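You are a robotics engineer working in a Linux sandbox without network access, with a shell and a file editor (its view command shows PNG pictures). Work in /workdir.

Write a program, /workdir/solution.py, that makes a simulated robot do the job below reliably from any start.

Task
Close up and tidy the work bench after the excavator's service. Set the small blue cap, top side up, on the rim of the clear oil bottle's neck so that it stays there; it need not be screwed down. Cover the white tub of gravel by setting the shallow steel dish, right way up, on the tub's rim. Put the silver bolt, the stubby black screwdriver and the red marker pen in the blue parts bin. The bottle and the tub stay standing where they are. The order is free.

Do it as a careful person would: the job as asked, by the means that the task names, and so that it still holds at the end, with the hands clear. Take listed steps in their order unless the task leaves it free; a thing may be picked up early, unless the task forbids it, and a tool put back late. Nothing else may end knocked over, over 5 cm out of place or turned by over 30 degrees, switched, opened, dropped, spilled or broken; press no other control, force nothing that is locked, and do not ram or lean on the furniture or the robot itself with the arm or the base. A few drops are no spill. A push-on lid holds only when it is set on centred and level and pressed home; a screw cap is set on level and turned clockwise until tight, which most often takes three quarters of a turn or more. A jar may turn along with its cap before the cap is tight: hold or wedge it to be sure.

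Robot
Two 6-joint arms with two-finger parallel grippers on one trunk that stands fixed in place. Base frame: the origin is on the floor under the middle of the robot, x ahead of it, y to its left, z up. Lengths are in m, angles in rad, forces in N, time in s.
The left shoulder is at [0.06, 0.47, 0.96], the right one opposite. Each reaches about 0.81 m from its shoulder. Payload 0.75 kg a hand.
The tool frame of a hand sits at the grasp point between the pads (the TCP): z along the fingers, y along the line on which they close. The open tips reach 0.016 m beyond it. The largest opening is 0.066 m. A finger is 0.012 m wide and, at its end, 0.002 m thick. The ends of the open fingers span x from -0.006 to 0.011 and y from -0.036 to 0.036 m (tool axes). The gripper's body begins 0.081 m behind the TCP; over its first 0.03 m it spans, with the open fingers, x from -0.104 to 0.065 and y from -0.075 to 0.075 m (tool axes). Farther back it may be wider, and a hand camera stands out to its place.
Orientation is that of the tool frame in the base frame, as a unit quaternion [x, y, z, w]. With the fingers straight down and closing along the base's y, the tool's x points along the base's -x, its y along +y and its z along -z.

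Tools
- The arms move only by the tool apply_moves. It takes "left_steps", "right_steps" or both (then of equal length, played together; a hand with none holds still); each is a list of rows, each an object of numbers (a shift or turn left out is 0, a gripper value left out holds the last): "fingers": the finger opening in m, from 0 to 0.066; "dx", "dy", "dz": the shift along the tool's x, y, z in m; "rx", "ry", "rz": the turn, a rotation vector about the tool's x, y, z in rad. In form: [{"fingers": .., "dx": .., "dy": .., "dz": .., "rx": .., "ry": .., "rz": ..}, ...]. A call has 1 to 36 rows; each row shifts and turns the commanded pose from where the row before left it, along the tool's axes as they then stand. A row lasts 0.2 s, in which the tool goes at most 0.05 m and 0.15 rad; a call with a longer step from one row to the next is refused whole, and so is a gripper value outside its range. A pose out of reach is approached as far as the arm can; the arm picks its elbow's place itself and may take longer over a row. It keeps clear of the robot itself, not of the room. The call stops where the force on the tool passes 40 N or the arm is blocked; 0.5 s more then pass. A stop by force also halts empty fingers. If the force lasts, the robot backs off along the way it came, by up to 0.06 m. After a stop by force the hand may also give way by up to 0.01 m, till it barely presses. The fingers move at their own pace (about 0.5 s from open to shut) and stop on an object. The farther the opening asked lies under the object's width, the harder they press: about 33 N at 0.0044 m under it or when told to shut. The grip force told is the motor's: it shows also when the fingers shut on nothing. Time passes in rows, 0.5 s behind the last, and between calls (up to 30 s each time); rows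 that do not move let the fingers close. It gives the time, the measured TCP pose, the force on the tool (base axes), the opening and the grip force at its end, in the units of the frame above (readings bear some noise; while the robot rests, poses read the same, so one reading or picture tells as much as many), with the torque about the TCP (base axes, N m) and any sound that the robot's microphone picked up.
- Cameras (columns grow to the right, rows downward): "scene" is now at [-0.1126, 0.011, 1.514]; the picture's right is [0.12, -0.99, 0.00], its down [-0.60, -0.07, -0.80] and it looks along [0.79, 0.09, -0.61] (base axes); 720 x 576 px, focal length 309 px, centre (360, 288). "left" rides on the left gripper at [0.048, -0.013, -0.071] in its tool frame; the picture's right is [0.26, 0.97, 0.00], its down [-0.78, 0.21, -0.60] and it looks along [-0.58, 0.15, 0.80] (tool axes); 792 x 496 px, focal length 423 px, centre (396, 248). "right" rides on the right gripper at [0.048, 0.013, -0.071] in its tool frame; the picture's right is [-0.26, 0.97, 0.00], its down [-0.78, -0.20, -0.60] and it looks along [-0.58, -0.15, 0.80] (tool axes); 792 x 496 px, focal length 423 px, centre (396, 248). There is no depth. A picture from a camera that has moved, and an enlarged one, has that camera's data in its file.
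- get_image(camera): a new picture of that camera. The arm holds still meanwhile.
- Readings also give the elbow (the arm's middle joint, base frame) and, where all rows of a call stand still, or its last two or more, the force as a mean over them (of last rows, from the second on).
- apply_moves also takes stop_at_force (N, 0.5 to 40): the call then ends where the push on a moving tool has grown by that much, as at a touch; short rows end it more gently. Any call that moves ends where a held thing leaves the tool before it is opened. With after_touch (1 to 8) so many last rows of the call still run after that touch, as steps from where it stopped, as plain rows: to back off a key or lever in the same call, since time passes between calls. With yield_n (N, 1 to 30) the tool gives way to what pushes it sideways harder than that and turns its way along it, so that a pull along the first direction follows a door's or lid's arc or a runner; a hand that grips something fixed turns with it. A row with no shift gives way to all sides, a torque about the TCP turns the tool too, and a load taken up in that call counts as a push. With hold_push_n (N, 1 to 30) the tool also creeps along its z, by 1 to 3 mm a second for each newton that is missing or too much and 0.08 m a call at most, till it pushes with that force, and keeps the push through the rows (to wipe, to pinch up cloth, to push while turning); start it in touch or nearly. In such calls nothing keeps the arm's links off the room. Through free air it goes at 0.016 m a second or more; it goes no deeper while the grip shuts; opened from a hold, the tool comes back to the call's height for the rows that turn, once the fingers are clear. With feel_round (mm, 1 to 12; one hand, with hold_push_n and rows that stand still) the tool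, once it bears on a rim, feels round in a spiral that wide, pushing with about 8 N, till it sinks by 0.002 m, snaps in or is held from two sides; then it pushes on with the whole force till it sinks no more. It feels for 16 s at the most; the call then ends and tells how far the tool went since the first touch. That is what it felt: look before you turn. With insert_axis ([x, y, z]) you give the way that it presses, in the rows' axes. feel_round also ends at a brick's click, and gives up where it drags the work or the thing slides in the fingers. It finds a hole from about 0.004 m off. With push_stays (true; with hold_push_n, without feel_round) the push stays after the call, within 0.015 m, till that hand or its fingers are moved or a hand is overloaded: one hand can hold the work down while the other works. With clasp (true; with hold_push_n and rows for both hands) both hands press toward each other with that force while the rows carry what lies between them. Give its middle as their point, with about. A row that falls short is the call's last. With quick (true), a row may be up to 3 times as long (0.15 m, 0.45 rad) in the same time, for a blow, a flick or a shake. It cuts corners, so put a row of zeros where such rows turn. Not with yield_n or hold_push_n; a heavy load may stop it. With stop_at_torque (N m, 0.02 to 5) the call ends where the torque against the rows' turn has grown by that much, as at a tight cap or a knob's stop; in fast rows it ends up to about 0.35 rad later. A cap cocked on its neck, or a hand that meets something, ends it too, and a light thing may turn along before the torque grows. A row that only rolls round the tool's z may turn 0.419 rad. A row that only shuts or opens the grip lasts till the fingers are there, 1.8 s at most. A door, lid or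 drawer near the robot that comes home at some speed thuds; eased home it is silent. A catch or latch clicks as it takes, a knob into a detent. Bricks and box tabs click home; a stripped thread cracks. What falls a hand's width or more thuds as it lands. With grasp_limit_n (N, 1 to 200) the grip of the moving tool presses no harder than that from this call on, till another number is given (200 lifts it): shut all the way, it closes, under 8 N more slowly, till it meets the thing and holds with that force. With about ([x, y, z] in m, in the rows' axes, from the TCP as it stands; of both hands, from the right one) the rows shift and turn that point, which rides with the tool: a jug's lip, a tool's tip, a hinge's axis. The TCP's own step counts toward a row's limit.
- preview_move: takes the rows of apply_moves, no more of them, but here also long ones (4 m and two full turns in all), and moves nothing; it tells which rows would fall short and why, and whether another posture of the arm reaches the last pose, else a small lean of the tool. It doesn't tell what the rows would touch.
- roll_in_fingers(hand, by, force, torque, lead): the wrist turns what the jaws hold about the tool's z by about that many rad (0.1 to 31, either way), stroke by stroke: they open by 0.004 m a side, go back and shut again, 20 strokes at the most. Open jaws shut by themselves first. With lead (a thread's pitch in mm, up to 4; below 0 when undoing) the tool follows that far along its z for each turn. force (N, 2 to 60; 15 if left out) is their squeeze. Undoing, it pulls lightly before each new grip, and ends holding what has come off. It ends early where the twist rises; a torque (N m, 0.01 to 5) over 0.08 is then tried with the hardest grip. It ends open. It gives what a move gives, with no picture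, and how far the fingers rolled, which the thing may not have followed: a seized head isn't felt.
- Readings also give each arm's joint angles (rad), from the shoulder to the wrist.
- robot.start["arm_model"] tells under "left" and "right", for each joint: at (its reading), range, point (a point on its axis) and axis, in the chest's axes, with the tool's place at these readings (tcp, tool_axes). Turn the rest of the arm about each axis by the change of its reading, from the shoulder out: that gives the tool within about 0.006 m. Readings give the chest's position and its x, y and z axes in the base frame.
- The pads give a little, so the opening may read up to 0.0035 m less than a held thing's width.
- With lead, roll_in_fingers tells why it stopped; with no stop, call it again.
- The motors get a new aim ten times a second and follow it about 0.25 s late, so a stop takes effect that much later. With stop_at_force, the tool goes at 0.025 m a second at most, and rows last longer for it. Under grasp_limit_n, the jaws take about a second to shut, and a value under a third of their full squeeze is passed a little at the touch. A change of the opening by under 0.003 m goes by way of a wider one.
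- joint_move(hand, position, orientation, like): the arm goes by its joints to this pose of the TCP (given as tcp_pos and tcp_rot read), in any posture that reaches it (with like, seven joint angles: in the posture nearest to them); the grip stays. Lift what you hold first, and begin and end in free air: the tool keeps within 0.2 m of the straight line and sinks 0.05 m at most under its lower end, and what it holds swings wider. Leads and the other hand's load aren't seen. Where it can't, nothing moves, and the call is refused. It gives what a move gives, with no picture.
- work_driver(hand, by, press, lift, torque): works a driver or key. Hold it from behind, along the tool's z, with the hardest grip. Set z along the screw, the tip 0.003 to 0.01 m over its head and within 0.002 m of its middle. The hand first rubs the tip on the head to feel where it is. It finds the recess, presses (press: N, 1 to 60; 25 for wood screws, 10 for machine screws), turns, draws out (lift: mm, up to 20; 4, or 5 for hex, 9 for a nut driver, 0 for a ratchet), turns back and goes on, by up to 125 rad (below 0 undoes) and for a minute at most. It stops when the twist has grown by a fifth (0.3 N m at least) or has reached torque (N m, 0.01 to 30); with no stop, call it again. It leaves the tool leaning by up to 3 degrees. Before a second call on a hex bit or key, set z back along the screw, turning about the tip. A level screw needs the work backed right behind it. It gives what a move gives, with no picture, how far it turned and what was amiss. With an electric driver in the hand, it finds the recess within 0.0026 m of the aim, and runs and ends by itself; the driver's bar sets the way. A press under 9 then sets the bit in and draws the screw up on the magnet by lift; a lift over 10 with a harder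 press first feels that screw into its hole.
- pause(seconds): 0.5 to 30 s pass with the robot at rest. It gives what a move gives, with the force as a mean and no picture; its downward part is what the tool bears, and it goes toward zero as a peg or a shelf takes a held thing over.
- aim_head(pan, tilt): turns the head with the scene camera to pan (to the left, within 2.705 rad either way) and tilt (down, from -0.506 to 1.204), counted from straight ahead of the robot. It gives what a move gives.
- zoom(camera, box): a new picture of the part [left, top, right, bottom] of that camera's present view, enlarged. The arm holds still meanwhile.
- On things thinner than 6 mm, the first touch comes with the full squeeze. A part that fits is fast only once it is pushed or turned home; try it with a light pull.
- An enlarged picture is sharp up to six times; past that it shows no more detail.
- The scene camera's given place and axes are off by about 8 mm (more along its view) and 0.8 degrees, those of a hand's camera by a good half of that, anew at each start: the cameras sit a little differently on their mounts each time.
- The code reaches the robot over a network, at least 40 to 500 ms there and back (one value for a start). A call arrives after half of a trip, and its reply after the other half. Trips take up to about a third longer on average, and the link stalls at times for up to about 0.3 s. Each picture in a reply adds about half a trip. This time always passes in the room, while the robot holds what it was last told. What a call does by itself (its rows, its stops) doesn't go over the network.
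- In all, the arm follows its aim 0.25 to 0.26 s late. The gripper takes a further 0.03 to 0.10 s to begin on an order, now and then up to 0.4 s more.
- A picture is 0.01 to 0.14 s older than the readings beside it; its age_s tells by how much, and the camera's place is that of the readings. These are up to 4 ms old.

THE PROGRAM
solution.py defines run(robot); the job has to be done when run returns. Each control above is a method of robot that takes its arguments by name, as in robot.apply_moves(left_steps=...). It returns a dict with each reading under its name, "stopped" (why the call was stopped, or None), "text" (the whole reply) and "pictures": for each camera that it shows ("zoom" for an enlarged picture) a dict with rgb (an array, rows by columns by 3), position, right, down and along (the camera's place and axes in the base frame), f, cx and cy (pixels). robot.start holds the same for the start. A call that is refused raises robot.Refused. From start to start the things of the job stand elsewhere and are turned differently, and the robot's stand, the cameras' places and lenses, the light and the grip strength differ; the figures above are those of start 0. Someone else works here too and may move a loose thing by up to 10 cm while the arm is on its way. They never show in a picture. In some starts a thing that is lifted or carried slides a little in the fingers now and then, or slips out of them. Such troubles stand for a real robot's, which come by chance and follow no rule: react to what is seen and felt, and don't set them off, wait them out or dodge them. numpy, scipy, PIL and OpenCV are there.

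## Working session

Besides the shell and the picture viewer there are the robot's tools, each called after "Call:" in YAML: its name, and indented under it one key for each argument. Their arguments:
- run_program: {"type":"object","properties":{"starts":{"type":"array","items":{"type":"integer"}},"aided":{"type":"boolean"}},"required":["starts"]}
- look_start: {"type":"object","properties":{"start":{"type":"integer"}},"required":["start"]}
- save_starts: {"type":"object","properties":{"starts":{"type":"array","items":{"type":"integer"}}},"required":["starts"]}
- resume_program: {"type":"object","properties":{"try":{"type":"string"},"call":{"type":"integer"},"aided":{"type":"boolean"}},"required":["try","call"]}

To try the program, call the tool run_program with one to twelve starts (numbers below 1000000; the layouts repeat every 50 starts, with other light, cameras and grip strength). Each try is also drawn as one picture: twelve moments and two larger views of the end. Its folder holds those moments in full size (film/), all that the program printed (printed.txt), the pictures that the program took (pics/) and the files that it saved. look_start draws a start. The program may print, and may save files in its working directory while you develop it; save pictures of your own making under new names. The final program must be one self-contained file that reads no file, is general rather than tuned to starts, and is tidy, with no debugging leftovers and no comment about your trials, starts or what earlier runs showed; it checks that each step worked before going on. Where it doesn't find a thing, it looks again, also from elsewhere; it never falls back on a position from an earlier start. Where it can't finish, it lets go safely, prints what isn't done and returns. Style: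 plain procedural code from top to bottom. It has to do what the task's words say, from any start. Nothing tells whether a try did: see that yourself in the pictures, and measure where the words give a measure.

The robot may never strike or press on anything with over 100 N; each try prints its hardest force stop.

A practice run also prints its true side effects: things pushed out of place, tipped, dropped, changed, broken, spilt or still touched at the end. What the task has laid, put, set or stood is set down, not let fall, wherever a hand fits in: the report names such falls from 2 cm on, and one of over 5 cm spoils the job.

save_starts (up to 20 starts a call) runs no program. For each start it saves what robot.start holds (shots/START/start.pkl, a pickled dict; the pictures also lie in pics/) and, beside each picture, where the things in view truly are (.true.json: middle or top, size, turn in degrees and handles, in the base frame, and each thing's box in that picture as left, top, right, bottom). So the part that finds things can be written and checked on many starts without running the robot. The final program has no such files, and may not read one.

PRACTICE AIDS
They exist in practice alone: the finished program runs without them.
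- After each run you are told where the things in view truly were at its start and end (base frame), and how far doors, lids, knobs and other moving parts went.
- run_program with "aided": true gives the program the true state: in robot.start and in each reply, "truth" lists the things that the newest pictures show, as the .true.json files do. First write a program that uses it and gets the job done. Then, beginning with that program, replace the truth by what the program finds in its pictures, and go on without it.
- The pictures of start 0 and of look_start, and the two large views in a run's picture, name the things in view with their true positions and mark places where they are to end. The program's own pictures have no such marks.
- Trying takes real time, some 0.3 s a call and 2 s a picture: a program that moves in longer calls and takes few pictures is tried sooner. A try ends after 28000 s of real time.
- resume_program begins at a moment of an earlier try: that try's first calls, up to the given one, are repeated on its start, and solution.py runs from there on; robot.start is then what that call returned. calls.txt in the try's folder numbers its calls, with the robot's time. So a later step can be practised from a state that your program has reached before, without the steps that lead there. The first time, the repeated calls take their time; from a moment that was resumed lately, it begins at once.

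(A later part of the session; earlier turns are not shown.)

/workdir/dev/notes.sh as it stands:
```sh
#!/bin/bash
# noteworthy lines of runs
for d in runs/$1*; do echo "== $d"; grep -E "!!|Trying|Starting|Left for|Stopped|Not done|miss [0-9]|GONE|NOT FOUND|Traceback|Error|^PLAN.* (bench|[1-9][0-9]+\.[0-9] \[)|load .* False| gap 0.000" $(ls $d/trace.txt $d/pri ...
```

Call:
run_program:
  starts: [13,23,27,29,2,30,31,32,33,34]
  aided: true

```text
start 13: the program ran to its end; ended at 608 s after 472 calls; force stops 0; side effects: none; picture: runs/017_start13/film.png
truly, at the start (base frame, m): lid middle [0.49, -0.4, 0.908], turned -90.0 degrees; bottle of hydraulic oil middle [0.517, -0.156, 0.994], turned -40.0 degrees; steel parts dish middle [0.59, 0.053, 0.921], turned -89.0 degrees; tub of model gravel middle [0.358, -0.128, 0.943], turned 129.0 degrees; marker pen middle [0.521, 0.376, 0.909], turned 21.0 degrees; parts bin middle [0.525, 0.235, 0.962], turned -87.0 degrees; stubby screwdriver middle [0.432, 0.066, 0.916], turned -2.0 degrees; bolt middle [0.341, 0.103, 0.909], turned 98.0 degrees; kitchen scale tare button middle [0.584, 0.455, 0.919], slid to -0.0 (shut 0.0, open 0.002); left bench drawer middle [0.468, 0.315, 0.789], slid to 0.0 (shut 0.0, open 0.34); kitchen scale middle [0.67, 0.51, 0.909], turned -90.0 degrees
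truly, at the end (base frame, m): lid middle [0.518, -0.156, 1.086], turned -66.0 degrees; bottle of hydraulic oil middle [0.518, -0.156, 0.994], turned -40.0 degrees; steel parts dish middle [0.35, -0.152, 0.996], turned -145.0 degrees; tub of model gravel middle [0.347, -0.147, 0.943], turned 138.0 degrees; marker pen middle [0.541, 0.233, 0.914], turned 126.0 degrees; parts bin middle [0.525, 0.235, 0.962], turned -87.0 degrees; stubby screwdriver middle [0.483, 0.225, 0.92], turned 99.0 degrees; bolt middle [0.541, 0.26, 0.922], turned 82.0 degrees
truly, parts that move: kitchen scale tare button slides from 0 (shut) to 2 (open) mm: -0 at the start, -0 to -0 on the way, -0 at the end; left bench drawer slides from 0 (shut) to 340 (open) mm: 0 at the start, 0 to 0 on the way, 0 at the end; charger start key slides from 0 (shut) to 2 (open) mm: -0 at the start, -0 to -0 on the way, -0 at the end; right bench drawer slides from 0 (shut) to 340 (open) mm: 0 at the start, 0 to 0 on the way, 0 at the end; oil flow dial turns from -120 (shut) to 120 (open) degrees: 0 at the start, 0 to 0 on the way, 0 at the end; transmitter power switch slides from -12 (shut) to 0 (open) mm: -0 at the start, -0 to -0 on the way, -0 at the end; right stick turns from 0 (shut) to 25 (open) degrees: 0 at the start, 0 to 0 on the way, 0 at the end; right stick sideways turns from 0 (shut) to 25 (open) degrees: -0 at the start, -0 to -0 on the way, -0 at the end
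Starting over: the marker has slipped out of the fingers.
Trying again: the dish does not come to rest where it should.
Trying again: the dish does not come to rest where it should.
Starting over: the dish has slipped out of the fingers.
All done.

start 23: the program ran to its end; ended at 530 s after 336 calls; force stops 0; side effects: none; picture: runs/017_start23/film.png
truly, at the start (base frame, m): lid middle [0.54, -0.35, 0.908], turned -90.0 degrees; bottle of hydraulic oil middle [0.562, -0.236, 0.994], turned 161.0 degrees; steel parts dish middle [0.615, 0.114, 0.921], turned -22.0 degrees; tub of model gravel middle [0.549, -0.078, 0.943], turned 27.0 degrees; marker pen middle [0.499, 0.546, 0.909], turned 173.0 degrees; parts bin middle [0.584, 0.34, 0.962], turned 82.0 degrees; stubby screwdriver middle [0.422, 0.153, 0.916], turned 176.0 degrees; bolt middle [0.4, 0.072, 0.909], turned -79.0 degrees
truly, at the end (base frame, m): lid middle [0.565, -0.237, 1.086], turned -79.0 degrees; bottle of hydraulic oil middle [0.565, -0.237, 0.994], turned 161.0 degrees; steel parts dish middle [0.549, -0.077, 0.996], turned -76.0 degrees; tub of model gravel middle [0.549, -0.078, 0.943], turned 27.0 degrees; marker pen middle [0.613, 0.335, 0.913], turned -65.0 degrees; parts bin middle [0.584, 0.34, 0.962], turned 82.0 degrees; bolt middle [0.659, 0.355, 0.913], turned 70.0 degrees
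truly, parts that move: left bench drawer slides from 0 (shut) to 340 (open) mm: 0 at the start, 0 to 0 on the way, 0 at the end; kitchen scale tare button slides from 0 (shut) to 2 (open) mm: -0 at the start, -0 to -0 on the way, -0 at the end; charger start key slides from 0 (shut) to 2 (open) mm: -0 at the start, -0 to -0 on the way, -0 at the end; right bench drawer slides from 0 (shut) to 340 (open) mm: 0 at the start, 0 to 0 on the way, 0 at the end; oil flow dial turns from -120 (shut) to 120 (open) degrees: 0 at the start, 0 to 0 on the way, 0 at the end; transmitter power switch slides from -12 (shut) to 0 (open) mm: -0 at the start, -0 to -0 on the way, -0 at the end; right stick turns from 0 (shut) to 25 (open) degrees: 0 at the start, 0 to 0 on the way, 0 at the end; right stick sideways turns from 0 (shut) to 25 (open) degrees: -0 at the start, -0 to -0 on the way, -0 at the end
Trying again: the dish does not come to rest where it should.
All done.

start 27: the program ran to its end; ended at 508 s after 384 calls; force stops 0; side effects: none; picture: runs/017_start27/film.png
truly, at the start (base frame, m): lid middle [0.54, -0.4, 0.908], turned -90.0 degrees; bottle of hydraulic oil middle [0.487, -0.28, 0.994], turned -47.0 degrees; steel parts dish middle [0.62, 0.06, 0.921], turned -90.0 degrees; tub of model gravel middle [0.603, -0.145, 0.943], turned -100.0 degrees; marker pen middle [0.513, 0.451, 0.909], turned 171.0 degrees; parts bin middle [0.478, 0.274, 0.962], turned 117.0 degrees; stubby screwdriver middle [0.481, 0.117, 0.916], turned -1.0 degrees; bolt middle [0.465, 0.051, 0.909], turned 111.0 degrees; kitchen scale tare button middle [0.634, 0.455, 0.919], slid to -0.0 (shut 0.0, open 0.002)
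truly, at the end (base frame, m): lid middle [0.487, -0.28, 1.086], turned -108.0 degrees; bottle of hydraulic oil middle [0.487, -0.28, 0.994], turned -47.0 degrees; steel parts dish middle [0.605, -0.144, 0.996], turned -111.0 degrees; tub of model gravel middle [0.603, -0.145, 0.943], turned -100.0 degrees; marker pen middle [0.506, 0.289, 0.913], turned 87.0 degrees; parts bin middle [0.478, 0.274, 0.962], turned 116.0 degrees; bolt middle [0.551, 0.275, 0.913], turned 121.0 degrees
truly, parts that move: kitchen scale tare button slides from 0 (shut) to 2 (open) mm: -0 at the start, -0 to -0 on the way, -0 at the end; left bench drawer slides from 0 (shut) to 340 (open) mm: 0 at the start, 0 to 0 on the way, 0 at the end; charger start key slides from 0 (shut) to 2 (open) mm: -0 at the start, -0 to -0 on the way, -0 at the end; right bench drawer slides from 0 (shut) to 340 (open) mm: 0 at the start, 0 to 0 on the way, 0 at the end; oil flow dial turns from -120 (shut) to 120 (open) degrees: 0 at the start, 0 to 0 on the way, 0 at the end; right stick sideways turns from 0 (shut) to 25 (open) degrees: -0 at the start, -0 to -0 on the way, -0 at the end; right track lever turns from 0 (shut) to 25 (open) degrees: 0 at the start, 0 to 0 on the way, 0 at the end; left stick sideways turns from 0 (shut) to 25 (open) degrees: -0 at the start, -0 to -0 on the way, -0 at the end
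All done.

start 29: the program ran to its end; ended at 800 s after 430 calls; force stops 55, the hardest at 40 N; side effects: gravel tub was pushed out of place; picture: runs/017_start29/film.png
truly, at the start (base frame, m): lid middle [0.54, -0.4, 0.908], turned -90.0 degrees; bottle of hydraulic oil middle [0.447, -0.356, 0.994], turned 113.0 degrees; steel parts dish middle [0.62, 0.06, 0.921], turned -90.0 degrees; tub of model gravel middle [0.594, -0.213, 0.943], turned 115.0 degrees; marker pen middle [0.456, 0.46, 0.909], turned -67.0 degrees; parts bin middle [0.604, 0.263, 0.962], turned -100.0 degrees; stubby screwdriver middle [0.385, 0.152, 0.916], turned 178.0 degrees; bolt middle [0.412, 0.014, 0.909], turned 59.0 degrees; kitchen scale tare button middle [0.634, 0.455, 0.919], slid to -0.0 (shut 0.0, open 0.002)
truly, at the end (base frame, m): lid middle [0.447, -0.356, 1.086], turned -164.0 degrees; bottle of hydraulic oil middle [0.447, -0.356, 0.994], turned 113.0 degrees; steel parts dish middle [0.623, -0.054, 0.921], turned -103.0 degrees; tub of model gravel middle [0.596, -0.279, 0.943], turned 129.0 degrees; marker pen middle [0.641, 0.256, 0.913], turned -61.0 degrees; parts bin middle [0.604, 0.263, 0.962], turned -100.0 degrees; stubby screwdriver middle [0.576, 0.261, 0.92], turned 98.0 degrees; bolt middle [0.545, 0.286, 0.913], turned 70.0 degrees; kitchen scale tare button middle [0.634, 0.455, 0.919], slid to -0.0 (shut 0.0, open 0.002)
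truly, parts that move: kitchen scale tare button slides from 0 (shut) to 2 (open) mm: -0 at the start, -0 to -0 on the way, -0 at the end; left bench drawer slides from 0 (shut) to 340 (open) mm: 0 at the start, 0 to 0 on the way, 0 at the end; charger start key slides from 0 (shut) to 2 (open) mm: -0 at the start, -0 to -0 on the way, -0 at the end; right bench drawer slides from 0 (shut) to 340 (open) mm: 0 at the start, 0 to 0 on the way, 0 at the end; oil flow dial turns from -120 (shut) to 120 (open) degrees: 0 at the start, 0 to 0 on the way, 0 at the end; transmitter power switch slides from -12 (shut) to 0 (open) mm: -0 at the start, -0 to -0 on the way, -0 at the end; right stick sideways turns from 0 (shut) to 25 (open) degrees: -0 at the start, -0 to -0 on the way, -0 at the end; left stick sideways turns from 0 (shut) to 25 (open) degrees: -0 at the start, -0 to -0 on the way, -0 at the end
Left for later: the bolt is nowhere to be seen.
Trying again: something holds the right arm up.
Starting over: something holds the right arm up.
Left for later: something holds the right arm up.
Left for later: the bolt is nowhere to be seen.
Starting over: something holds the right arm up.
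Left for later: something holds the right arm up.
Left for later: something holds the right arm up.
Left for later: something holds the right arm up.
Left for later: something holds the right arm up.
Left for later: something holds the right arm up.
Left for later: something holds the right arm up.
Not done: the bolt is not at the bin; the dish is not at the tub.

start 2: the program ran to its end; ended at 465 s after 307 calls; force stops 0; side effects: marker pen was let fall 3 cm into its place; stubby screwdriver was let fall 2 cm into its place; bolt was let fall 4 cm into its place; picture: runs/017_start2/film.png
truly, at the start (base frame, m): lid middle [0.54, -0.5, 0.908], turned -90.0 degrees; bottle of hydraulic oil middle [0.405, -0.352, 0.994], turned -82.0 degrees; steel parts dish middle [0.62, -0.04, 0.921], turned -90.0 degrees; tub of model gravel middle [0.515, -0.214, 0.943], turned 100.0 degrees; marker pen middle [0.381, 0.328, 0.909], turned -110.0 degrees; parts bin middle [0.67, 0.18, 0.962], turned -5.0 degrees; stubby screwdriver middle [0.423, 0.043, 0.916], turned 178.0 degrees; bolt middle [0.401, -0.139, 0.909], turned 128.0 degrees; kitchen scale tare button middle [0.634, 0.355, 0.919], slid to -0.0 (shut 0.0, open 0.002); right bench drawer middle [0.518, -0.37, 0.789], slid to 0.0 (shut 0.0, open 0.34)
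truly, at the end (base frame, m): lid middle [0.41, -0.353, 1.086], turned -69.0 degrees; bottle of hydraulic oil middle [0.41, -0.353, 0.994], turned -82.0 degrees; steel parts dish middle [0.519, -0.209, 0.996], turned -98.0 degrees; tub of model gravel middle [0.515, -0.214, 0.943], turned 100.0 degrees; marker pen middle [0.664, 0.205, 0.912], turned 9.0 degrees; parts bin middle [0.665, 0.183, 0.962], turned -4.0 degrees; stubby screwdriver middle [0.664, 0.163, 0.918], turned 176.0 degrees; bolt middle [0.676, 0.187, 0.912], turned -178.0 degrees; kitchen scale tare button middle [0.634, 0.355, 0.919], slid to -0.0 (shut 0.0, open 0.002)
truly, parts that move: kitchen scale tare button slides from 0 (shut) to 2 (open) mm: -0 at the start, -0 to -0 on the way, -0 at the end; right bench drawer slides from 0 (shut) to 340 (open) mm: 0 at the start, 0 to 0 on the way, 0 at the end; left bench drawer slides from 0 (shut) to 340 (open) mm: 0 at the start, 0 to 0 on the way, 0 at the end; charger start key slides from 0 (shut) to 2 (open) mm: -0 at the start, -0 to -0 on the way, -0 at the end; oil flow dial turns from -120 (shut) to 120 (open) degrees: 0 at the start, 0 to 0 on the way, 0 at the end; right stick sideways turns from 0 (shut) to 25 (open) degrees: -0 at the start, -0 to -0 on the way, -0 at the end; right stick turns from 0 (shut) to 25 (open) degrees: 0 at the start, 0 to 0 on the way, 0 at the end; right track lever turns from 0 (shut) to 25 (open) degrees: 0 at the start, 0 to 0 on the way, 0 at the end
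All done.

start 30: the program ran to its end; ended at 497 s after 356 calls; force stops 0; side effects: none; picture: runs/017_start30/film.png
truly, at the start (base frame, m): lid middle [0.54, -0.35, 0.908], turned -90.0 degrees; bottle of hydraulic oil middle [0.45, -0.316, 0.994], turned 3.0 degrees; steel parts dish middle [0.618, 0.119, 0.921], turned 169.0 degrees; tub of model gravel middle [0.554, -0.156, 0.943], turned -153.0 degrees; marker pen middle [0.461, 0.521, 0.909], turned 175.0 degrees; parts bin middle [0.587, 0.328, 0.962], turned 90.0 degrees; stubby screwdriver middle [0.446, 0.177, 0.916], turned -179.0 degrees; bolt middle [0.416, 0.102, 0.909], turned -52.0 degrees; kitchen scale tare button middle [0.634, 0.505, 0.919], slid to -0.0 (shut 0.0, open 0.002); left bench drawer middle [0.518, 0.365, 0.789], slid to 0.0 (shut 0.0, open 0.34)
truly, at the end (base frame, m): lid middle [0.45, -0.316, 1.086], turned -168.0 degrees; bottle of hydraulic oil middle [0.45, -0.316, 0.994], turned 3.0 degrees; steel parts dish middle [0.557, -0.158, 0.996], turned 137.0 degrees; tub of model gravel middle [0.554, -0.156, 0.943], turned -153.0 degrees; parts bin middle [0.587, 0.328, 0.962], turned 90.0 degrees; stubby screwdriver middle [0.627, 0.325, 0.92], turned -96.0 degrees
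truly, parts that move: kitchen scale tare button slides from 0 (shut) to 2 (open) mm: -0 at the start, -0 to -0 on the way, -0 at the end; left bench drawer slides from 0 (shut) to 340 (open) mm: 0 at the start, 0 to 0 on the way, 0 at the end; charger start key slides from 0 (shut) to 2 (open) mm: -0 at the start, -0 to -0 on the way, -0 at the end; oil flow dial turns from -120 (shut) to 120 (open) degrees: 0 at the start, 0 to 0 on the way, 0 at the end; right bench drawer slides from 0 (shut) to 340 (open) mm: 0 at the start, 0 to 0 on the way, 0 at the end; transmitter power switch slides from -12 (shut) to 0 (open) mm: -0 at the start, -0 to -0 on the way, -0 at the end; right stick turns from 0 (shut) to 25 (open) degrees: 0 at the start, 0 to 0 on the way, 0 at the end; right stick sideways turns from 0 (shut) to 25 (open) degrees: -0 at the start, -0 to -0 on the way, -0 at the end
All done.

start 31: the program ran to its end; ended at 518 s after 352 calls; force stops 0; side effects: none; picture: runs/017_start31/film.png
truly, at the start (base frame, m): lid middle [0.49, -0.35, 0.908], turned -90.0 degrees; bottle of hydraulic oil middle [0.412, -0.234, 0.994], turned 1.0 degrees; steel parts dish middle [0.558, 0.11, 0.921], turned -160.0 degrees; tub of model gravel middle [0.491, -0.087, 0.943], turned -73.0 degrees; marker pen middle [0.356, 0.545, 0.909], turned 26.0 degrees; parts bin middle [0.435, 0.365, 0.962], turned 100.0 degrees; stubby screwdriver middle [0.378, 0.166, 0.916], turned 81.0 degrees; bolt middle [0.394, 0.056, 0.909], turned 158.0 degrees
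truly, at the end (base frame, m): lid middle [0.413, -0.233, 1.086], turned -97.0 degrees; bottle of hydraulic oil middle [0.413, -0.233, 0.994], turned 1.0 degrees; steel parts dish middle [0.492, -0.097, 0.996], turned 148.0 degrees; tub of model gravel middle [0.49, -0.09, 0.943], turned -70.0 degrees; marker pen middle [0.452, 0.364, 0.914], turned -42.0 degrees; parts bin middle [0.435, 0.365, 0.962], turned 100.0 degrees; bolt middle [0.494, 0.397, 0.913], turned -81.0 degrees
truly, parts that move: left bench drawer slides from 0 (shut) to 340 (open) mm: 0 at the start, 0 to 0 on the way, 0 at the end; kitchen scale tare button slides from 0 (shut) to 2 (open) mm: -0 at the start, -0 to -0 on the way, -0 at the end; charger start key slides from 0 (shut) to 2 (open) mm: -0 at the start, -0 to -0 on the way, -0 at the end; oil flow dial turns from -120 (shut) to 120 (open) degrees: 0 at the start, 0 to 0 on the way, 0 at the end; transmitter power switch slides from -12 (shut) to 0 (open) mm: -0 at the start, -0 to -0 on the way, -0 at the end; right stick turns from 0 (shut) to 25 (open) degrees: 0 at the start, 0 to 0 on the way, 0 at the end; right stick sideways turns from 0 (shut) to 25 (open) degrees: -0 at the start, -0 to -0 on the way, -0 at the end; right bench drawer slides from 0 (shut) to 340 (open) mm: 0 at the start, 0 to 0 on the way, 0 at the end
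Starting over: the marker is not where it was.
All done.

start 32: the program ran to its end; ended at 479 s after 330 calls; force stops 2, the hardest at 40 N; side effects: none; picture: runs/017_start32/film.png
truly, at the start (base frame, m): lid middle [0.59, -0.4, 0.908], turned -90.0 degrees; bottle of hydraulic oil middle [0.489, -0.346, 0.994], turned 156.0 degrees; steel parts dish middle [0.68, 0.07, 0.921], turned 76.0 degrees; tub of model gravel middle [0.542, -0.146, 0.943], turned -1.0 degrees; marker pen middle [0.52, 0.47, 0.909], turned -16.0 degrees; parts bin middle [0.521, 0.301, 0.962], turned 69.0 degrees; stubby screwdriver middle [0.426, 0.097, 0.916], turned -101.0 degrees; bolt middle [0.482, -0.013, 0.909], turned 43.0 degrees
truly, at the end (base frame, m): lid middle [0.489, -0.348, 1.086], turned -167.0 degrees; bottle of hydraulic oil middle [0.489, -0.348, 0.994], turned 157.0 degrees; steel parts dish middle [0.546, -0.144, 0.996], turned 51.0 degrees; tub of model gravel middle [0.542, -0.146, 0.943], turned -1.0 degrees; marker pen middle [0.538, 0.296, 0.913], turned -82.0 degrees; parts bin middle [0.521, 0.301, 0.962], turned 69.0 degrees
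truly, parts that move: kitchen scale tare button slides from 0 (shut) to 2 (open) mm: -0 at the start, -0 to -0 on the way, -0 at the end; left bench drawer slides from 0 (shut) to 340 (open) mm: 0 at the start, 0 to 0 on the way, 0 at the end; charger start key slides from 0 (shut) to 2 (open) mm: -0 at the start, -0 to -0 on the way, -0 at the end; right bench drawer slides from 0 (shut) to 340 (open) mm: 0 at the start, 0 to 0 on the way, 0 at the end; right stick sideways turns from 0 (shut) to 25 (open) degrees: -0 at the start, -0 to -0 on the way, -0 at the end; left stick sideways turns from 0 (shut) to 25 (open) degrees: -0 at the start, -0 to -0 on the way, -0 at the end
All done.

start 33: the program ran to its end; ended at 434 s after 290 calls; force stops 0; side effects: none; picture: runs/017_start33/film.png
truly, at the start (base frame, m): lid middle [0.54, -0.4, 0.908], turned -90.0 degrees; bottle of hydraulic oil middle [0.495, -0.218, 0.994], turned 172.0 degrees; steel parts dish middle [0.62, 0.06, 0.921], turned -90.0 degrees; tub of model gravel middle [0.54, -0.1, 0.943], turned -90.0 degrees; marker pen middle [0.489, 0.442, 0.909], turned -124.0 degrees; parts bin middle [0.624, 0.252, 0.962], turned 91.0 degrees; stubby screwdriver middle [0.482, 0.1, 0.916], turned -112.0 degrees; bolt middle [0.438, -0.067, 0.909], turned -136.0 degrees; kitchen scale tare button middle [0.634, 0.455, 0.919], slid to -0.0 (shut 0.0, open 0.002)
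truly, at the end (base frame, m): lid middle [0.497, -0.219, 1.086], turned -67.0 degrees; bottle of hydraulic oil middle [0.497, -0.219, 0.994], turned 173.0 degrees; steel parts dish middle [0.54, -0.094, 0.996], turned -134.0 degrees; tub of model gravel middle [0.54, -0.1, 0.943], turned -90.0 degrees; marker pen middle [0.637, 0.253, 0.913], turned 62.0 degrees; parts bin middle [0.624, 0.253, 0.962], turned 91.0 degrees; stubby screwdriver middle [0.687, 0.243, 0.92], turned 111.0 degrees
truly, parts that move: kitchen scale tare button slides from 0 (shut) to 2 (open) mm: -0 at the start, -0 to -0 on the way, -0 at the end; left bench drawer slides from 0 (shut) to 340 (open) mm: 0 at the start, 0 to 0 on the way, 0 at the end; charger start key slides from 0 (shut) to 2 (open) mm: -0 at the start, -0 to -0 on the way, -0 at the end; right bench drawer slides from 0 (shut) to 340 (open) mm: 0 at the start, 0 to 0 on the way, 0 at the end; oil flow dial turns from -120 (shut) to 120 (open) degrees: 0 at the start, 0 to 0 on the way, 0 at the end; transmitter power switch slides from -12 (shut) to 0 (open) mm: -0 at the start, -0 to -0 on the way, -0 at the end; right stick sideways turns from 0 (shut) to 25 (open) degrees: -0 at the start, -0 to -0 on the way, -0 at the end; right stick turns from 0 (shut) to 25 (open) degrees: 0 at the start, 0 to 0 on the way, 0 at the end
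All done.

start 34: the program ran to its end; ended at 399 s after 289 calls; force stops 0; side effects: none; picture: runs/017_start34/film.png
truly, at the start (base frame, m): lid middle [0.49, -0.35, 0.908], turned -90.0 degrees; bottle of hydraulic oil middle [0.346, -0.19, 0.994], turned -163.0 degrees; steel parts dish middle [0.566, -0.019, 0.921], turned 156.0 degrees; tub of model gravel middle [0.374, -0.038, 0.943], turned 32.0 degrees; marker pen middle [0.412, 0.491, 0.909], turned -148.0 degrees; parts bin middle [0.538, 0.323, 0.962], turned 95.0 degrees; stubby screwdriver middle [0.359, 0.143, 0.916], turned -116.0 degrees; bolt middle [0.39, 0.07, 0.909], turned 0.0 degrees
truly, at the end (base frame, m): lid middle [0.346, -0.19, 1.086], turned -58.0 degrees; bottle of hydraulic oil middle [0.346, -0.19, 0.994], turned -163.0 degrees; steel parts dish middle [0.374, -0.035, 0.996], turned 128.0 degrees; tub of model gravel middle [0.374, -0.038, 0.943], turned 32.0 degrees; marker pen middle [0.548, 0.328, 0.913], turned 126.0 degrees; parts bin middle [0.538, 0.323, 0.962], turned 95.0 degrees; bolt middle [0.594, 0.35, 0.913], turned -96.0 degrees
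truly, parts that move: kitchen scale tare button slides from 0 (shut) to 2 (open) mm: -0 at the start, -0 to -0 on the way, -0 at the end; left bench drawer slides from 0 (shut) to 340 (open) mm: 0 at the start, 0 to 0 on the way, 0 at the end; charger start key slides from 0 (shut) to 2 (open) mm: -0 at the start, -0 to -0 on the way, -0 at the end; oil flow dial turns from -120 (shut) to 120 (open) degrees: 0 at the start, 0 to 0 on the way, 0 at the end; transmitter power switch slides from -12 (shut) to 0 (open) mm: -0 at the start, -0 to -0 on the way, -0 at the end; right stick turns from 0 (shut) to 25 (open) degrees: 0 at the start, 0 to 0 on the way, 0 at the end; right bench drawer slides from 0 (shut) to 340 (open) mm: 0 at the start, 0 to 0 on the way, 0 at the end; right stick sideways turns from 0 (shut) to 25 (open) degrees: -0 at the start, -0 to -0 on the way, -0 at the end
All done.
```

```bash
cd /workdir && dev/notes.sh 017 | head -120; grep -h survey runs/017*/trace.txt | awk '{for(i=1;i<=NF;i++) if($i=="MB") print $(i+1)}' | sort -n | tail -2
```

```text
== runs/017_start13
Starting over: the marker has slipped out of the fingers.
Trying again: the dish does not come to rest where it should.
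Trying again: the dish does not come to rest where it should.
   284 load dish False sc 0.60 sh 0.47 err [15.5  3.4  2.9] yaw 0 tilt 48/42 gap 0.0022 [33.  54.8 55.1]
   !! call 285 stopped in row 17 (left hand): the held thing left the tool; the commanded pose is now the measured one []
   285 gap 0.0001
Starting over: the dish has slipped out of the fingers.
   297 expect tub None sc 0.16 sh 1.00 GONE err [17.2 15.7 -0.5] yaw 0 tilt 0/0
   327 miss 14
== runs/017_start2
PLAN 42 marker left bin 19.9 [ 0.47  0.52  0.08  0.01  0.02 -0.01  0.01  1.61 -0.15 -0.5   0.    0.  ]
PLAN 42 marker left bin 19.9 [ 0.47  0.52  0.08  0.01  0.02 -0.01  0.01  1.61 -0.15 -0.5   0.    0.  ]
PLAN 91 screwdriver left bin 14.7 [-0.17 -0.3   0.18  0.62 -0.02  0.    0.   -1.56  0.13  0.31  0.01  0.  ]
PLAN 91 screwdriver left bin 14.7 [-0.17 -0.3   0.18  0.62 -0.02  0.    0.   -1.56  0.13  0.31  0.01  0.  ]
PLAN 148 bolt left bin 23.5 [-0.04 -0.46  0.62  0.43  0.   -0.03  0.02 -1.58  0.   -0.06  0.01  0.  ]
PLAN 148 bolt left bin 17.6 [-0.04 -0.49  0.62  0.4   0.   -0.02  0.03 -1.57  0.02 -0.08  0.01  0.  ]
   168 miss 19
   234 miss 13
   235 miss 12
== runs/017_start23
   196 load dish False sc 0.60 sh 0.37 err [-0.3  3.7  3.1] yaw 0 tilt 2/5 gap 0.0048 [34.  57.2 37.3]
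   200 load dish False sc 0.62 sh 0.36 err [0.  1.5 3.7] yaw 0 tilt 4/9 gap 0.0047 [34.  57.2 37.3]
Trying again: the dish does not come to rest where it should.
   225 load dish False sc 0.59 sh 0.38 err [-0.2  3.  -7. ] yaw 0 tilt 3/10 gap 0.005 [40.2 52.6 41.9]
== runs/017_start27
PLAN 87 screwdriver left bin 12.7 [-0.42 -0.59 -0.41  0.96 -0.02  0.04 -0.02 -0.93 -0.21  0.17  0.02  0.  ]
PLAN 180 dish left bench 11.0 [ 0.55  0.52 -0.44  0.53  0.    0.45 -0.02 -0.23  0.    0.    0.    2.64]
   195 miss 13
   238 miss 13
   256 miss 13
== runs/017_start29
    29 miss 13
    42 find cap 1 None NOT FOUND
   175 find bolt 1 left NOT FOUND
   184 find bolt 1 None NOT FOUND
   187 find bolt 1 left NOT FOUND
   211 find bolt 10 left NOT FOUND
Left for later: the bolt is nowhere to be seen.
   219 find bolt 1 None NOT FOUND
   !! call 232 stopped in row 5 (right hand): the force on the tool passed its limit at 40 N 
   233 miss 21
   !! call 235 stopped in row 3 (right hand): the force on the tool passed its limit at 40 N 
   !! call 236 stopped in row 4 (right hand): the force on the tool passed its limit at 40 N 
   !! call 237 stopped in row 4 (right hand): the force on the tool passed its limit at 40 N 
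   !! call 238 stopped in row 5 (right hand): the force on the tool passed its limit at 40 N 
Trying again: something holds the right arm up.
   !! call 240 stopped in row 2 (right hand): the force on the tool passed its limit at 40 N 
   !! call 241 stopped in row 4 (right hand): the force on the tool passed its limit at 40 N 
Starting over: something holds the right arm up.
   !! call 243 stopped in row 2 (right hand): the force on the tool passed its limit at 40 N 
   !! call 244 stopped in row 2 (right hand): the force on the tool passed its limit at 40 N 
   !! call 245 stopped in row 3 (right hand): the force on the tool passed its limit at 40 N 
   !! call 246 stopped in row 3 (right hand): the force on the tool passed its limit at 40 N 
Left for later: something holds the right arm up.
   257 find bolt 1 None NOT FOUND
   313 find bolt 1 None NOT FOUND
   315 miss 13
   316 find bolt 1 left NOT FOUND
   341 find bolt 10 left NOT FOUND
Left for later: the bolt is nowhere to be seen.
   349 find bolt 1 None NOT FOUND
   !! call 369 stopped in row 6 (right hand): the force on the tool passed its limit at 40 N 
   !! call 370 stopped in row 5 (right hand): the force on the tool passed its limit at 40 N 
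   !! call 371 stopped in row 5 (right hand): the force on the tool passed its limit at 40 N 
   !! call 372 stopped in row 4 (right hand): the force on the tool passed its limit at 40 N 
Starting over: something holds the right arm up.
   !! call 373 stopped in row 3 (right hand): the force on the tool passed its limit at 40 N 
   !! call 374 stopped in row 3 (right hand): the force on the tool passed its limit at 40 N 
   !! call 375 stopped in row 3 (right hand): the force on the tool passed its limit at 40 N 
   !! call 377 stopped in row 1 (right hand): the force on the tool passed its limit at 40 N 
   378 miss 12
Left for later: something holds the right arm up.
   !! call 379 stopped in row 3 (right hand): the force on the tool passed its limit at 40 N 
   !! call 380 stopped in row 5 (right hand): the force on the tool passed its limit at 40 N 
   !! call 381 stopped in row 4 (right hand): the force on the tool passed its limit at 40 N 
   !! call 383 stopped in row 2 (right hand): the force on the tool passed its limit at 40 N 
   !! call 384 stopped in row 5 (right hand): the force on the tool passed its limit at 40 N 
   !! call 385 stopped in row 6 (right hand): the force on the tool passed its limit at 40 N 
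   !! call 386 stopped in row 5 (right hand): the force on the tool passed its limit at 40 N 
Left for later: something holds the right arm up.
   !! call 387 stopped in row 4 (right hand): the force on the tool passed its limit at 40 N 
   !! call 388 stopped in row 5 (right hand): the force on the tool passed its limit at 40 N 
   !! call 389 stopped in row 5 (right hand): the force on the tool passed its limit at 40 N 
   !! call 390 stopped in row 5 (right hand): the force on the tool passed its limit at 40 N 
   !! call 391 stopped in row 5 (right hand): the force on the tool passed its limit at 40 N 
   !! call 393 stopped in row 3 (right hand): the force on the tool passed its limit at 40 N 
   !! call 394 stopped in row 5 (right hand): the force on the tool passed its limit at 40 N 
Left for later: something holds the right arm up.
   !! call 395 stopped in row 4 (right hand): the force on the tool passed its limit at 40 N 
   !! call 396 stopped in row 5 (right hand): the force on the tool passed its limit at 40 N 
   !! call 397 stopped in row 4 (right hand): the force on the tool passed its limit at 40 N 
   !! call 398 stopped in row 5 (right hand): the force on the tool passed its limit at 40 N 
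   !! call 399 stopped in row 5 (right hand): the force on the tool passed its limit at 40 N 
   !! call 400 stopped in row 6 (right hand): the force on the tool passed its limit at 40 N 
   !! call 402 stopped in row 2 (right hand): the force on the tool passed its limit at 40 N 
Left for later: something holds the right arm up.
   !! call 403 stopped in row 4 (right hand): the force on the tool passed its limit at 40 N 
   !! call 405 stopped in row 2 (right hand): the force on the tool passed its limit at 40 N 
   !! call 406 stopped in row 4 (right hand): the force on the tool passed its limit at 40 N 
   !! call 407 stopped in row 5 (right hand): the force on the tool passed its limit at 40 N 
   !! call 408 stopped in row 5 (right hand): the force on the tool passed its limit at 40 N 
   !! call 409 stopped in row 5 (right hand): the force on the tool passed its limit at 40 N 
   !! call 410 stopped in row 5 (right hand): the force on the tool passed its limit at 40 N 
Left for later: something holds the right arm up.
   !! call 411 stopped in row 4 (right hand): the force on the tool passed its limit at 40 N 
   !! call 412 stopped in row 5 (right hand): the force on the tool passed its limit at 40 N 
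   !! call 413 stopped in row 4 (right hand): the force on the tool passed its limit at 40 N 
   !! call 415 stopped in row 3 (right hand): the force on the tool passed its limit at 40 N 
   !! call 416 stopped in row 5 (right hand): the force on the tool passed its limit at 40 N 
   !! call 417 stopped in row 6 (right hand): the force on the tool passed its limit at 40 N 
Left for later: something holds the right arm up.
   !! call 419 stopped in row 2 (right hand): the force on the tool passed its limit at 40 N 
   !! call 420 stopped in row 4 (right hand): the force on the tool passed its limit at 40 N 
   421 miss 14
   430 expect tub None sc 0.09 sh 1.00 GONE err [-10.5  67.6  -0.5] yaw 0 tilt 0/0
   430 find bolt 1 None NOT FOUND
Not done: the bolt is not at the bin; the dish is not at the tub.
== runs/017_start30
    42 find cap 1 None NOT FOUND
767
767
```

```bash
cd /workdir && for s in 30 31 32 33 34; do dev/notes.sh 017_start$s; done | cut -c1-140; sed -n '/^PLAN.*bolt/,$p' runs/017_start29/trace.txt | head -60 | cut -c1-220
```

```text
== runs/017_start30
    42 find cap 1 None NOT FOUND
PLAN 180 dish left bench 9.0 [ 0.5   0.03 -0.16 -0.54  0.    0.46  0.01 -0.18  0.    0.    0.   -1.49]
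   238 miss 13
== runs/017_start31
    48 expect marker left sc 0.08 sh 0.55 GONE err [-74.3  40.4   0. ] yaw -4 tilt 0/2
Starting over: the marker is not where it was.
    58 find marker 1 None NOT FOUND
    62 find marker 1 left NOT FOUND
== runs/017_start32
    42 find marker 1 None NOT FOUND
    42 find cap 1 None NOT FOUND
PLAN 180 dish left bench 13.4 [ 0.67  0.57 -0.81  0.96  0.    0.5   0.02  0.31  0.    0.    0.   -2.82]
PLAN 180 dish left bench 13.4 [ 0.67  0.57 -0.81  0.96  0.    0.5   0.02  0.31  0.    0.    0.   -2.82]
   !! call 199 stopped in row 6 (left hand): the force on the tool passed its limit at 40 N 
   !! call 200 stopped in row 5 (left hand): the force on the tool passed its limit at 40 N 
   244 miss 12
== runs/017_start33
PLAN 135 bolt left bin 11.2 [ 0.78 -0.19 -0.66  0.87  0.    0.03 -0.02 -1.17  0.21  0.27  0.    0.  ]
PLAN 187 dish left tub 14.8 [ 0.78  0.33 -0.85 -0.47  0.    0.    0.   -0.79  0.    0.    0.    0.  ]
PLAN 187 dish left tub 14.8 [ 0.78  0.33 -0.85 -0.47  0.    0.    0.   -0.79  0.    0.    0.    0.  ]
   204 load dish False sc 0.57 sh 0.39 err [10.4 -3.2 -1.4] yaw 0 tilt 3/5 gap 0.0031 [35.8 56.4 38.8]
   208 load dish False sc 0.59 sh 0.35 err [ 5.7 -6.7 -0.2] yaw 0 tilt 4/7 gap 0.0031 [35.8 56.4 38.8]
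== runs/017_start34
PLAN 140 bolt left bin 2.6 [-0.12 -0.79  0.33 -0.54  0.    0.07 -0.02 -1.71  0.15 -0.19  0.    0.  ] T[bolt 0.412 0.014 0.909 yaw 59 tilt 0 @140]
   144 expect bolt left sc 0.79 sh 1.00 there err [-6.1 -1.5 -2.5] yaw 1 tilt 0/0
   145 aim [-1.3 -0.5] above 45.6
   147 lower left -1.0 T[bolt 0.412 0.014 0.909 yaw 59 tilt 0 @147] 
   148 aim [-0.3 -0.3] above 6.9
   149 expect bolt left sc 0.71 sh 1.00 there err [-6.6 -1.3 -2.5] yaw 2 tilt 0/0
   151 lower left 0.6 T[bolt 0.412 0.014 0.909 yaw 59 tilt 0 @151] 
   153 held bolt err [-6.  -3.  -1.8] yaw 1 tilt 5/4 gap 0.0085
   153 placing [ 0.068 -0.014 -1.687  0.132 -0.166  0.002] fall 9
   156 held bolt err [-3.9 -4.3 -1.9] yaw 1 tilt 12/10 gap 0.0085
   157 expect bin None sc 0.84 sh 0.93 there err [-1.5 -4.2  0.5] yaw 0 tilt 0/0
   158 aim [-1.3  0.9] above 131.9
   160 expect bin None sc 0.83 sh 0.83 there err [-1.5 -4.2  0.5] yaw 0 tilt 0/0
   160 aim [0.7 0. ] above 46.1
   165 lower left -1.4 T[bolt 0.545 0.285 0.928 yaw 73 tilt 12 @165] T[bin 0.604 0.263 0.962 yaw -100 tilt 0 @165]
   167 aim [ 0.7 -0.4] above 4.6
   170 lower left -1.1 T[bolt 0.543 0.287 0.919 yaw 73 tilt 13 @170] T[bin 0.604 0.263 0.962 yaw -100 tilt 0 @170]
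   172 let go T[bolt 0.545 0.286 0.913 yaw 70 tilt 0 @172] T[bin 0.604 0.263 0.962 yaw -100 tilt 0 @172]
   175 expect bin left sc 0.88 sh 0.48 there err [-2.4 -5.   0.5] yaw -1 tilt 0/0
   175 find marker 1 left err [-3.4 -3.   0. ] yaw -0 tilt 0/18 0.85/1.00/0.0* | 0.60/1.00/0.0 | 0.58/1.00/0.1
   175 find screwdriver 1 left err [-5.2 -3.5 -0.8] yaw -0 tilt 4/0 0.85/1.00/0.1* | 0.76/1.00/0.1* | 0.47/1.00/0.0
   175 find bolt 1 left NOT FOUND T[bolt 0.545 0.286 0.913 yaw 70 tilt 0 @175] 0.42/1.00/0.0 | 0.41/1.00/0.0 | 0.40/1.00/0.0
   184 find bolt 1 None NOT FOUND T[bolt 0.545 0.286 0.913 yaw 70 tilt 0 @184] 0.49/1.00/0.2 | 0.48/1.00/0.2 | 0.43/1.00/0.1
   184 find bolt 0  NOT FOUND T[bolt 0.545 0.286 0.913 yaw 70 tilt 0 @184] 
   184 expect cap None sc -0.00 sh 0.00 hidden err [-9.9 -4.3  0. ] yaw 0 tilt 0/0
   184 survey ['marker', 'screwdriver'] missing ['bolt'] cpu 77 MB 663 t 330.8
   187 expect bin left sc 0.84 sh 0.68 there err [-3.8 -4.5  0.5] yaw -1 tilt 0/0
   187 find marker 1 left err [-3.5 -2.7  0. ] yaw -0 tilt 0/18 0.85/1.00/0.1* | 0.71/0.79/0.1* | 0.61/0.97/0.1
   187 find screwdriver 1 left err [-5.8 -3.4  0.7] yaw 1 tilt 1/0 0.90/0.69/0.0* | 0.89/0.68/0.0* | 0.88/0.67/0.0*
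   187 find bolt 1 left NOT FOUND T[bolt 0.545 0.286 0.913 yaw 70 tilt 0 @187] 0.46/1.00/0.0 | 0.44/1.00/0.0 | 0.43/1.00/0.0
   211 find bolt 10 left NOT FOUND T[bolt 0.545 0.286 0.913 yaw 70 tilt 0 @211] 0.48/1.00/0.5 | 0.44/1.00/0.2 | 0.44/1.00/0.2
Left for later: the bolt is nowhere to be seen.
   219 find bolt 1 None NOT FOUND T[bolt 0.545 0.286 0.913 yaw 70 tilt 0 @219] 0.50/1.00/0.1 | 0.49/1.00/0.2 | 0.48/1.00/0.1
   219 find bolt 0  NOT FOUND T[bolt 0.545 0.286 0.913 yaw 70 tilt 0 @219] 
   219 expect cap None sc -0.00 sh 0.00 hidden err [-9.9 -4.3  0. ] yaw 0 tilt 0/0
   219 survey ['marker', 'screwdriver'] missing ['bolt'] cpu 96 MB 663 t 410.3
PLAN 219 dish right tub 8.3 [ 0.44 -0.97 -0.85  0.94  0.    0.    0.   -0.89  0.    0.    0.    0.  ] T[dish 0.620 0.060 0.921 yaw -90 tilt 0 @219]
   223 expect dish right sc 0.63 sh 0.66 there err [-7.2 -4.6  0. ] yaw 0 tilt 0/0
   226 aim [-1.6 -0.9] above 30.7
   227 lower left 0.4 T[dish 0.620 0.060 0.921 yaw -90 tilt 0 @227] 
   227 aim [ 0.2 -1.1] above 8.4
   228 expect dish right sc 0.44 sh 0.54 hidden err [-7.3 -2.9  0. ] yaw 0 tilt 0/0
   230 lower left -1.4 T[dish 0.620 0.060 0.921 yaw -90 tilt 0 @230] 
   !! call 232 stopped in row 5 (right hand): the force on the tool passed its limit at 40 N (the readings are from after the stop); the commanded pose is now the measured one []
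   233 miss 21
   234 load dish True sc 0.68 sh 0.37 err [-6.6 -3.4  0.9] yaw 0 tilt 5/5 gap 0.0039 [ 37.3 -51.2  39.6]
   !! call 235 stopped in row 3 (right hand): the force on the tool passed its limit at 40 N (the readings are from after the stop); the commanded pose is now the measured one []
   !! call 236 stopped in row 4 (right hand): the force on the tool passed its limit at 40 N (the readings are from after the stop); the commanded pose is now the measured one []
   !! call 237 stopped in row 4 (right hand): the force on the tool passed its limit at 40 N (the readings are from after the stop); the commanded pose is now the measured one []
   !! call 238 stopped in row 5 (right hand): the force on the tool passed its limit at 40 N (the readings are from after the stop); the commanded pose is now the measured one []
Trying again: something holds the right arm up.
   !! call 240 stopped in row 2 (right hand): the force on the tool passed its limit at 40 N (the readings are from after the stop); the commanded pose is now the measured one []
   !! call 241 stopped in row 4 (right hand): the force on the tool passed its limit at 40 N (the readings are from after the stop); the commanded pose is now the measured one []
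Starting over: something holds the right arm up.
   !! call 243 stopped in row 2 (right hand): the force on the tool passed its limit at 40 N (the readings are from after the stop); the commanded pose is now the measured one []
   !! call 244 stopped in row 2 (right hand): the force on the tool passed its limit at 40 N (the readings are from after the stop); the commanded pose is now the measured one []
   !! call 245 stopped in row 3 (right hand): the force on the tool passed its limit at 40 N (the readings are from after the stop); the commanded pose is now the measured one []
   !! call 246 stopped in row 3 (right hand): the force on the tool passed its limit at 40 N (the readings are from after the stop); the commanded pose is now the measured one []
   248 let go T[dish 0.615 0.058 0.921 yaw -96 tilt 0 @248] T[tub 0.594 -0.213 0.943 yaw 115 tilt 0 @248]
Left for later: something holds the right arm up.
```

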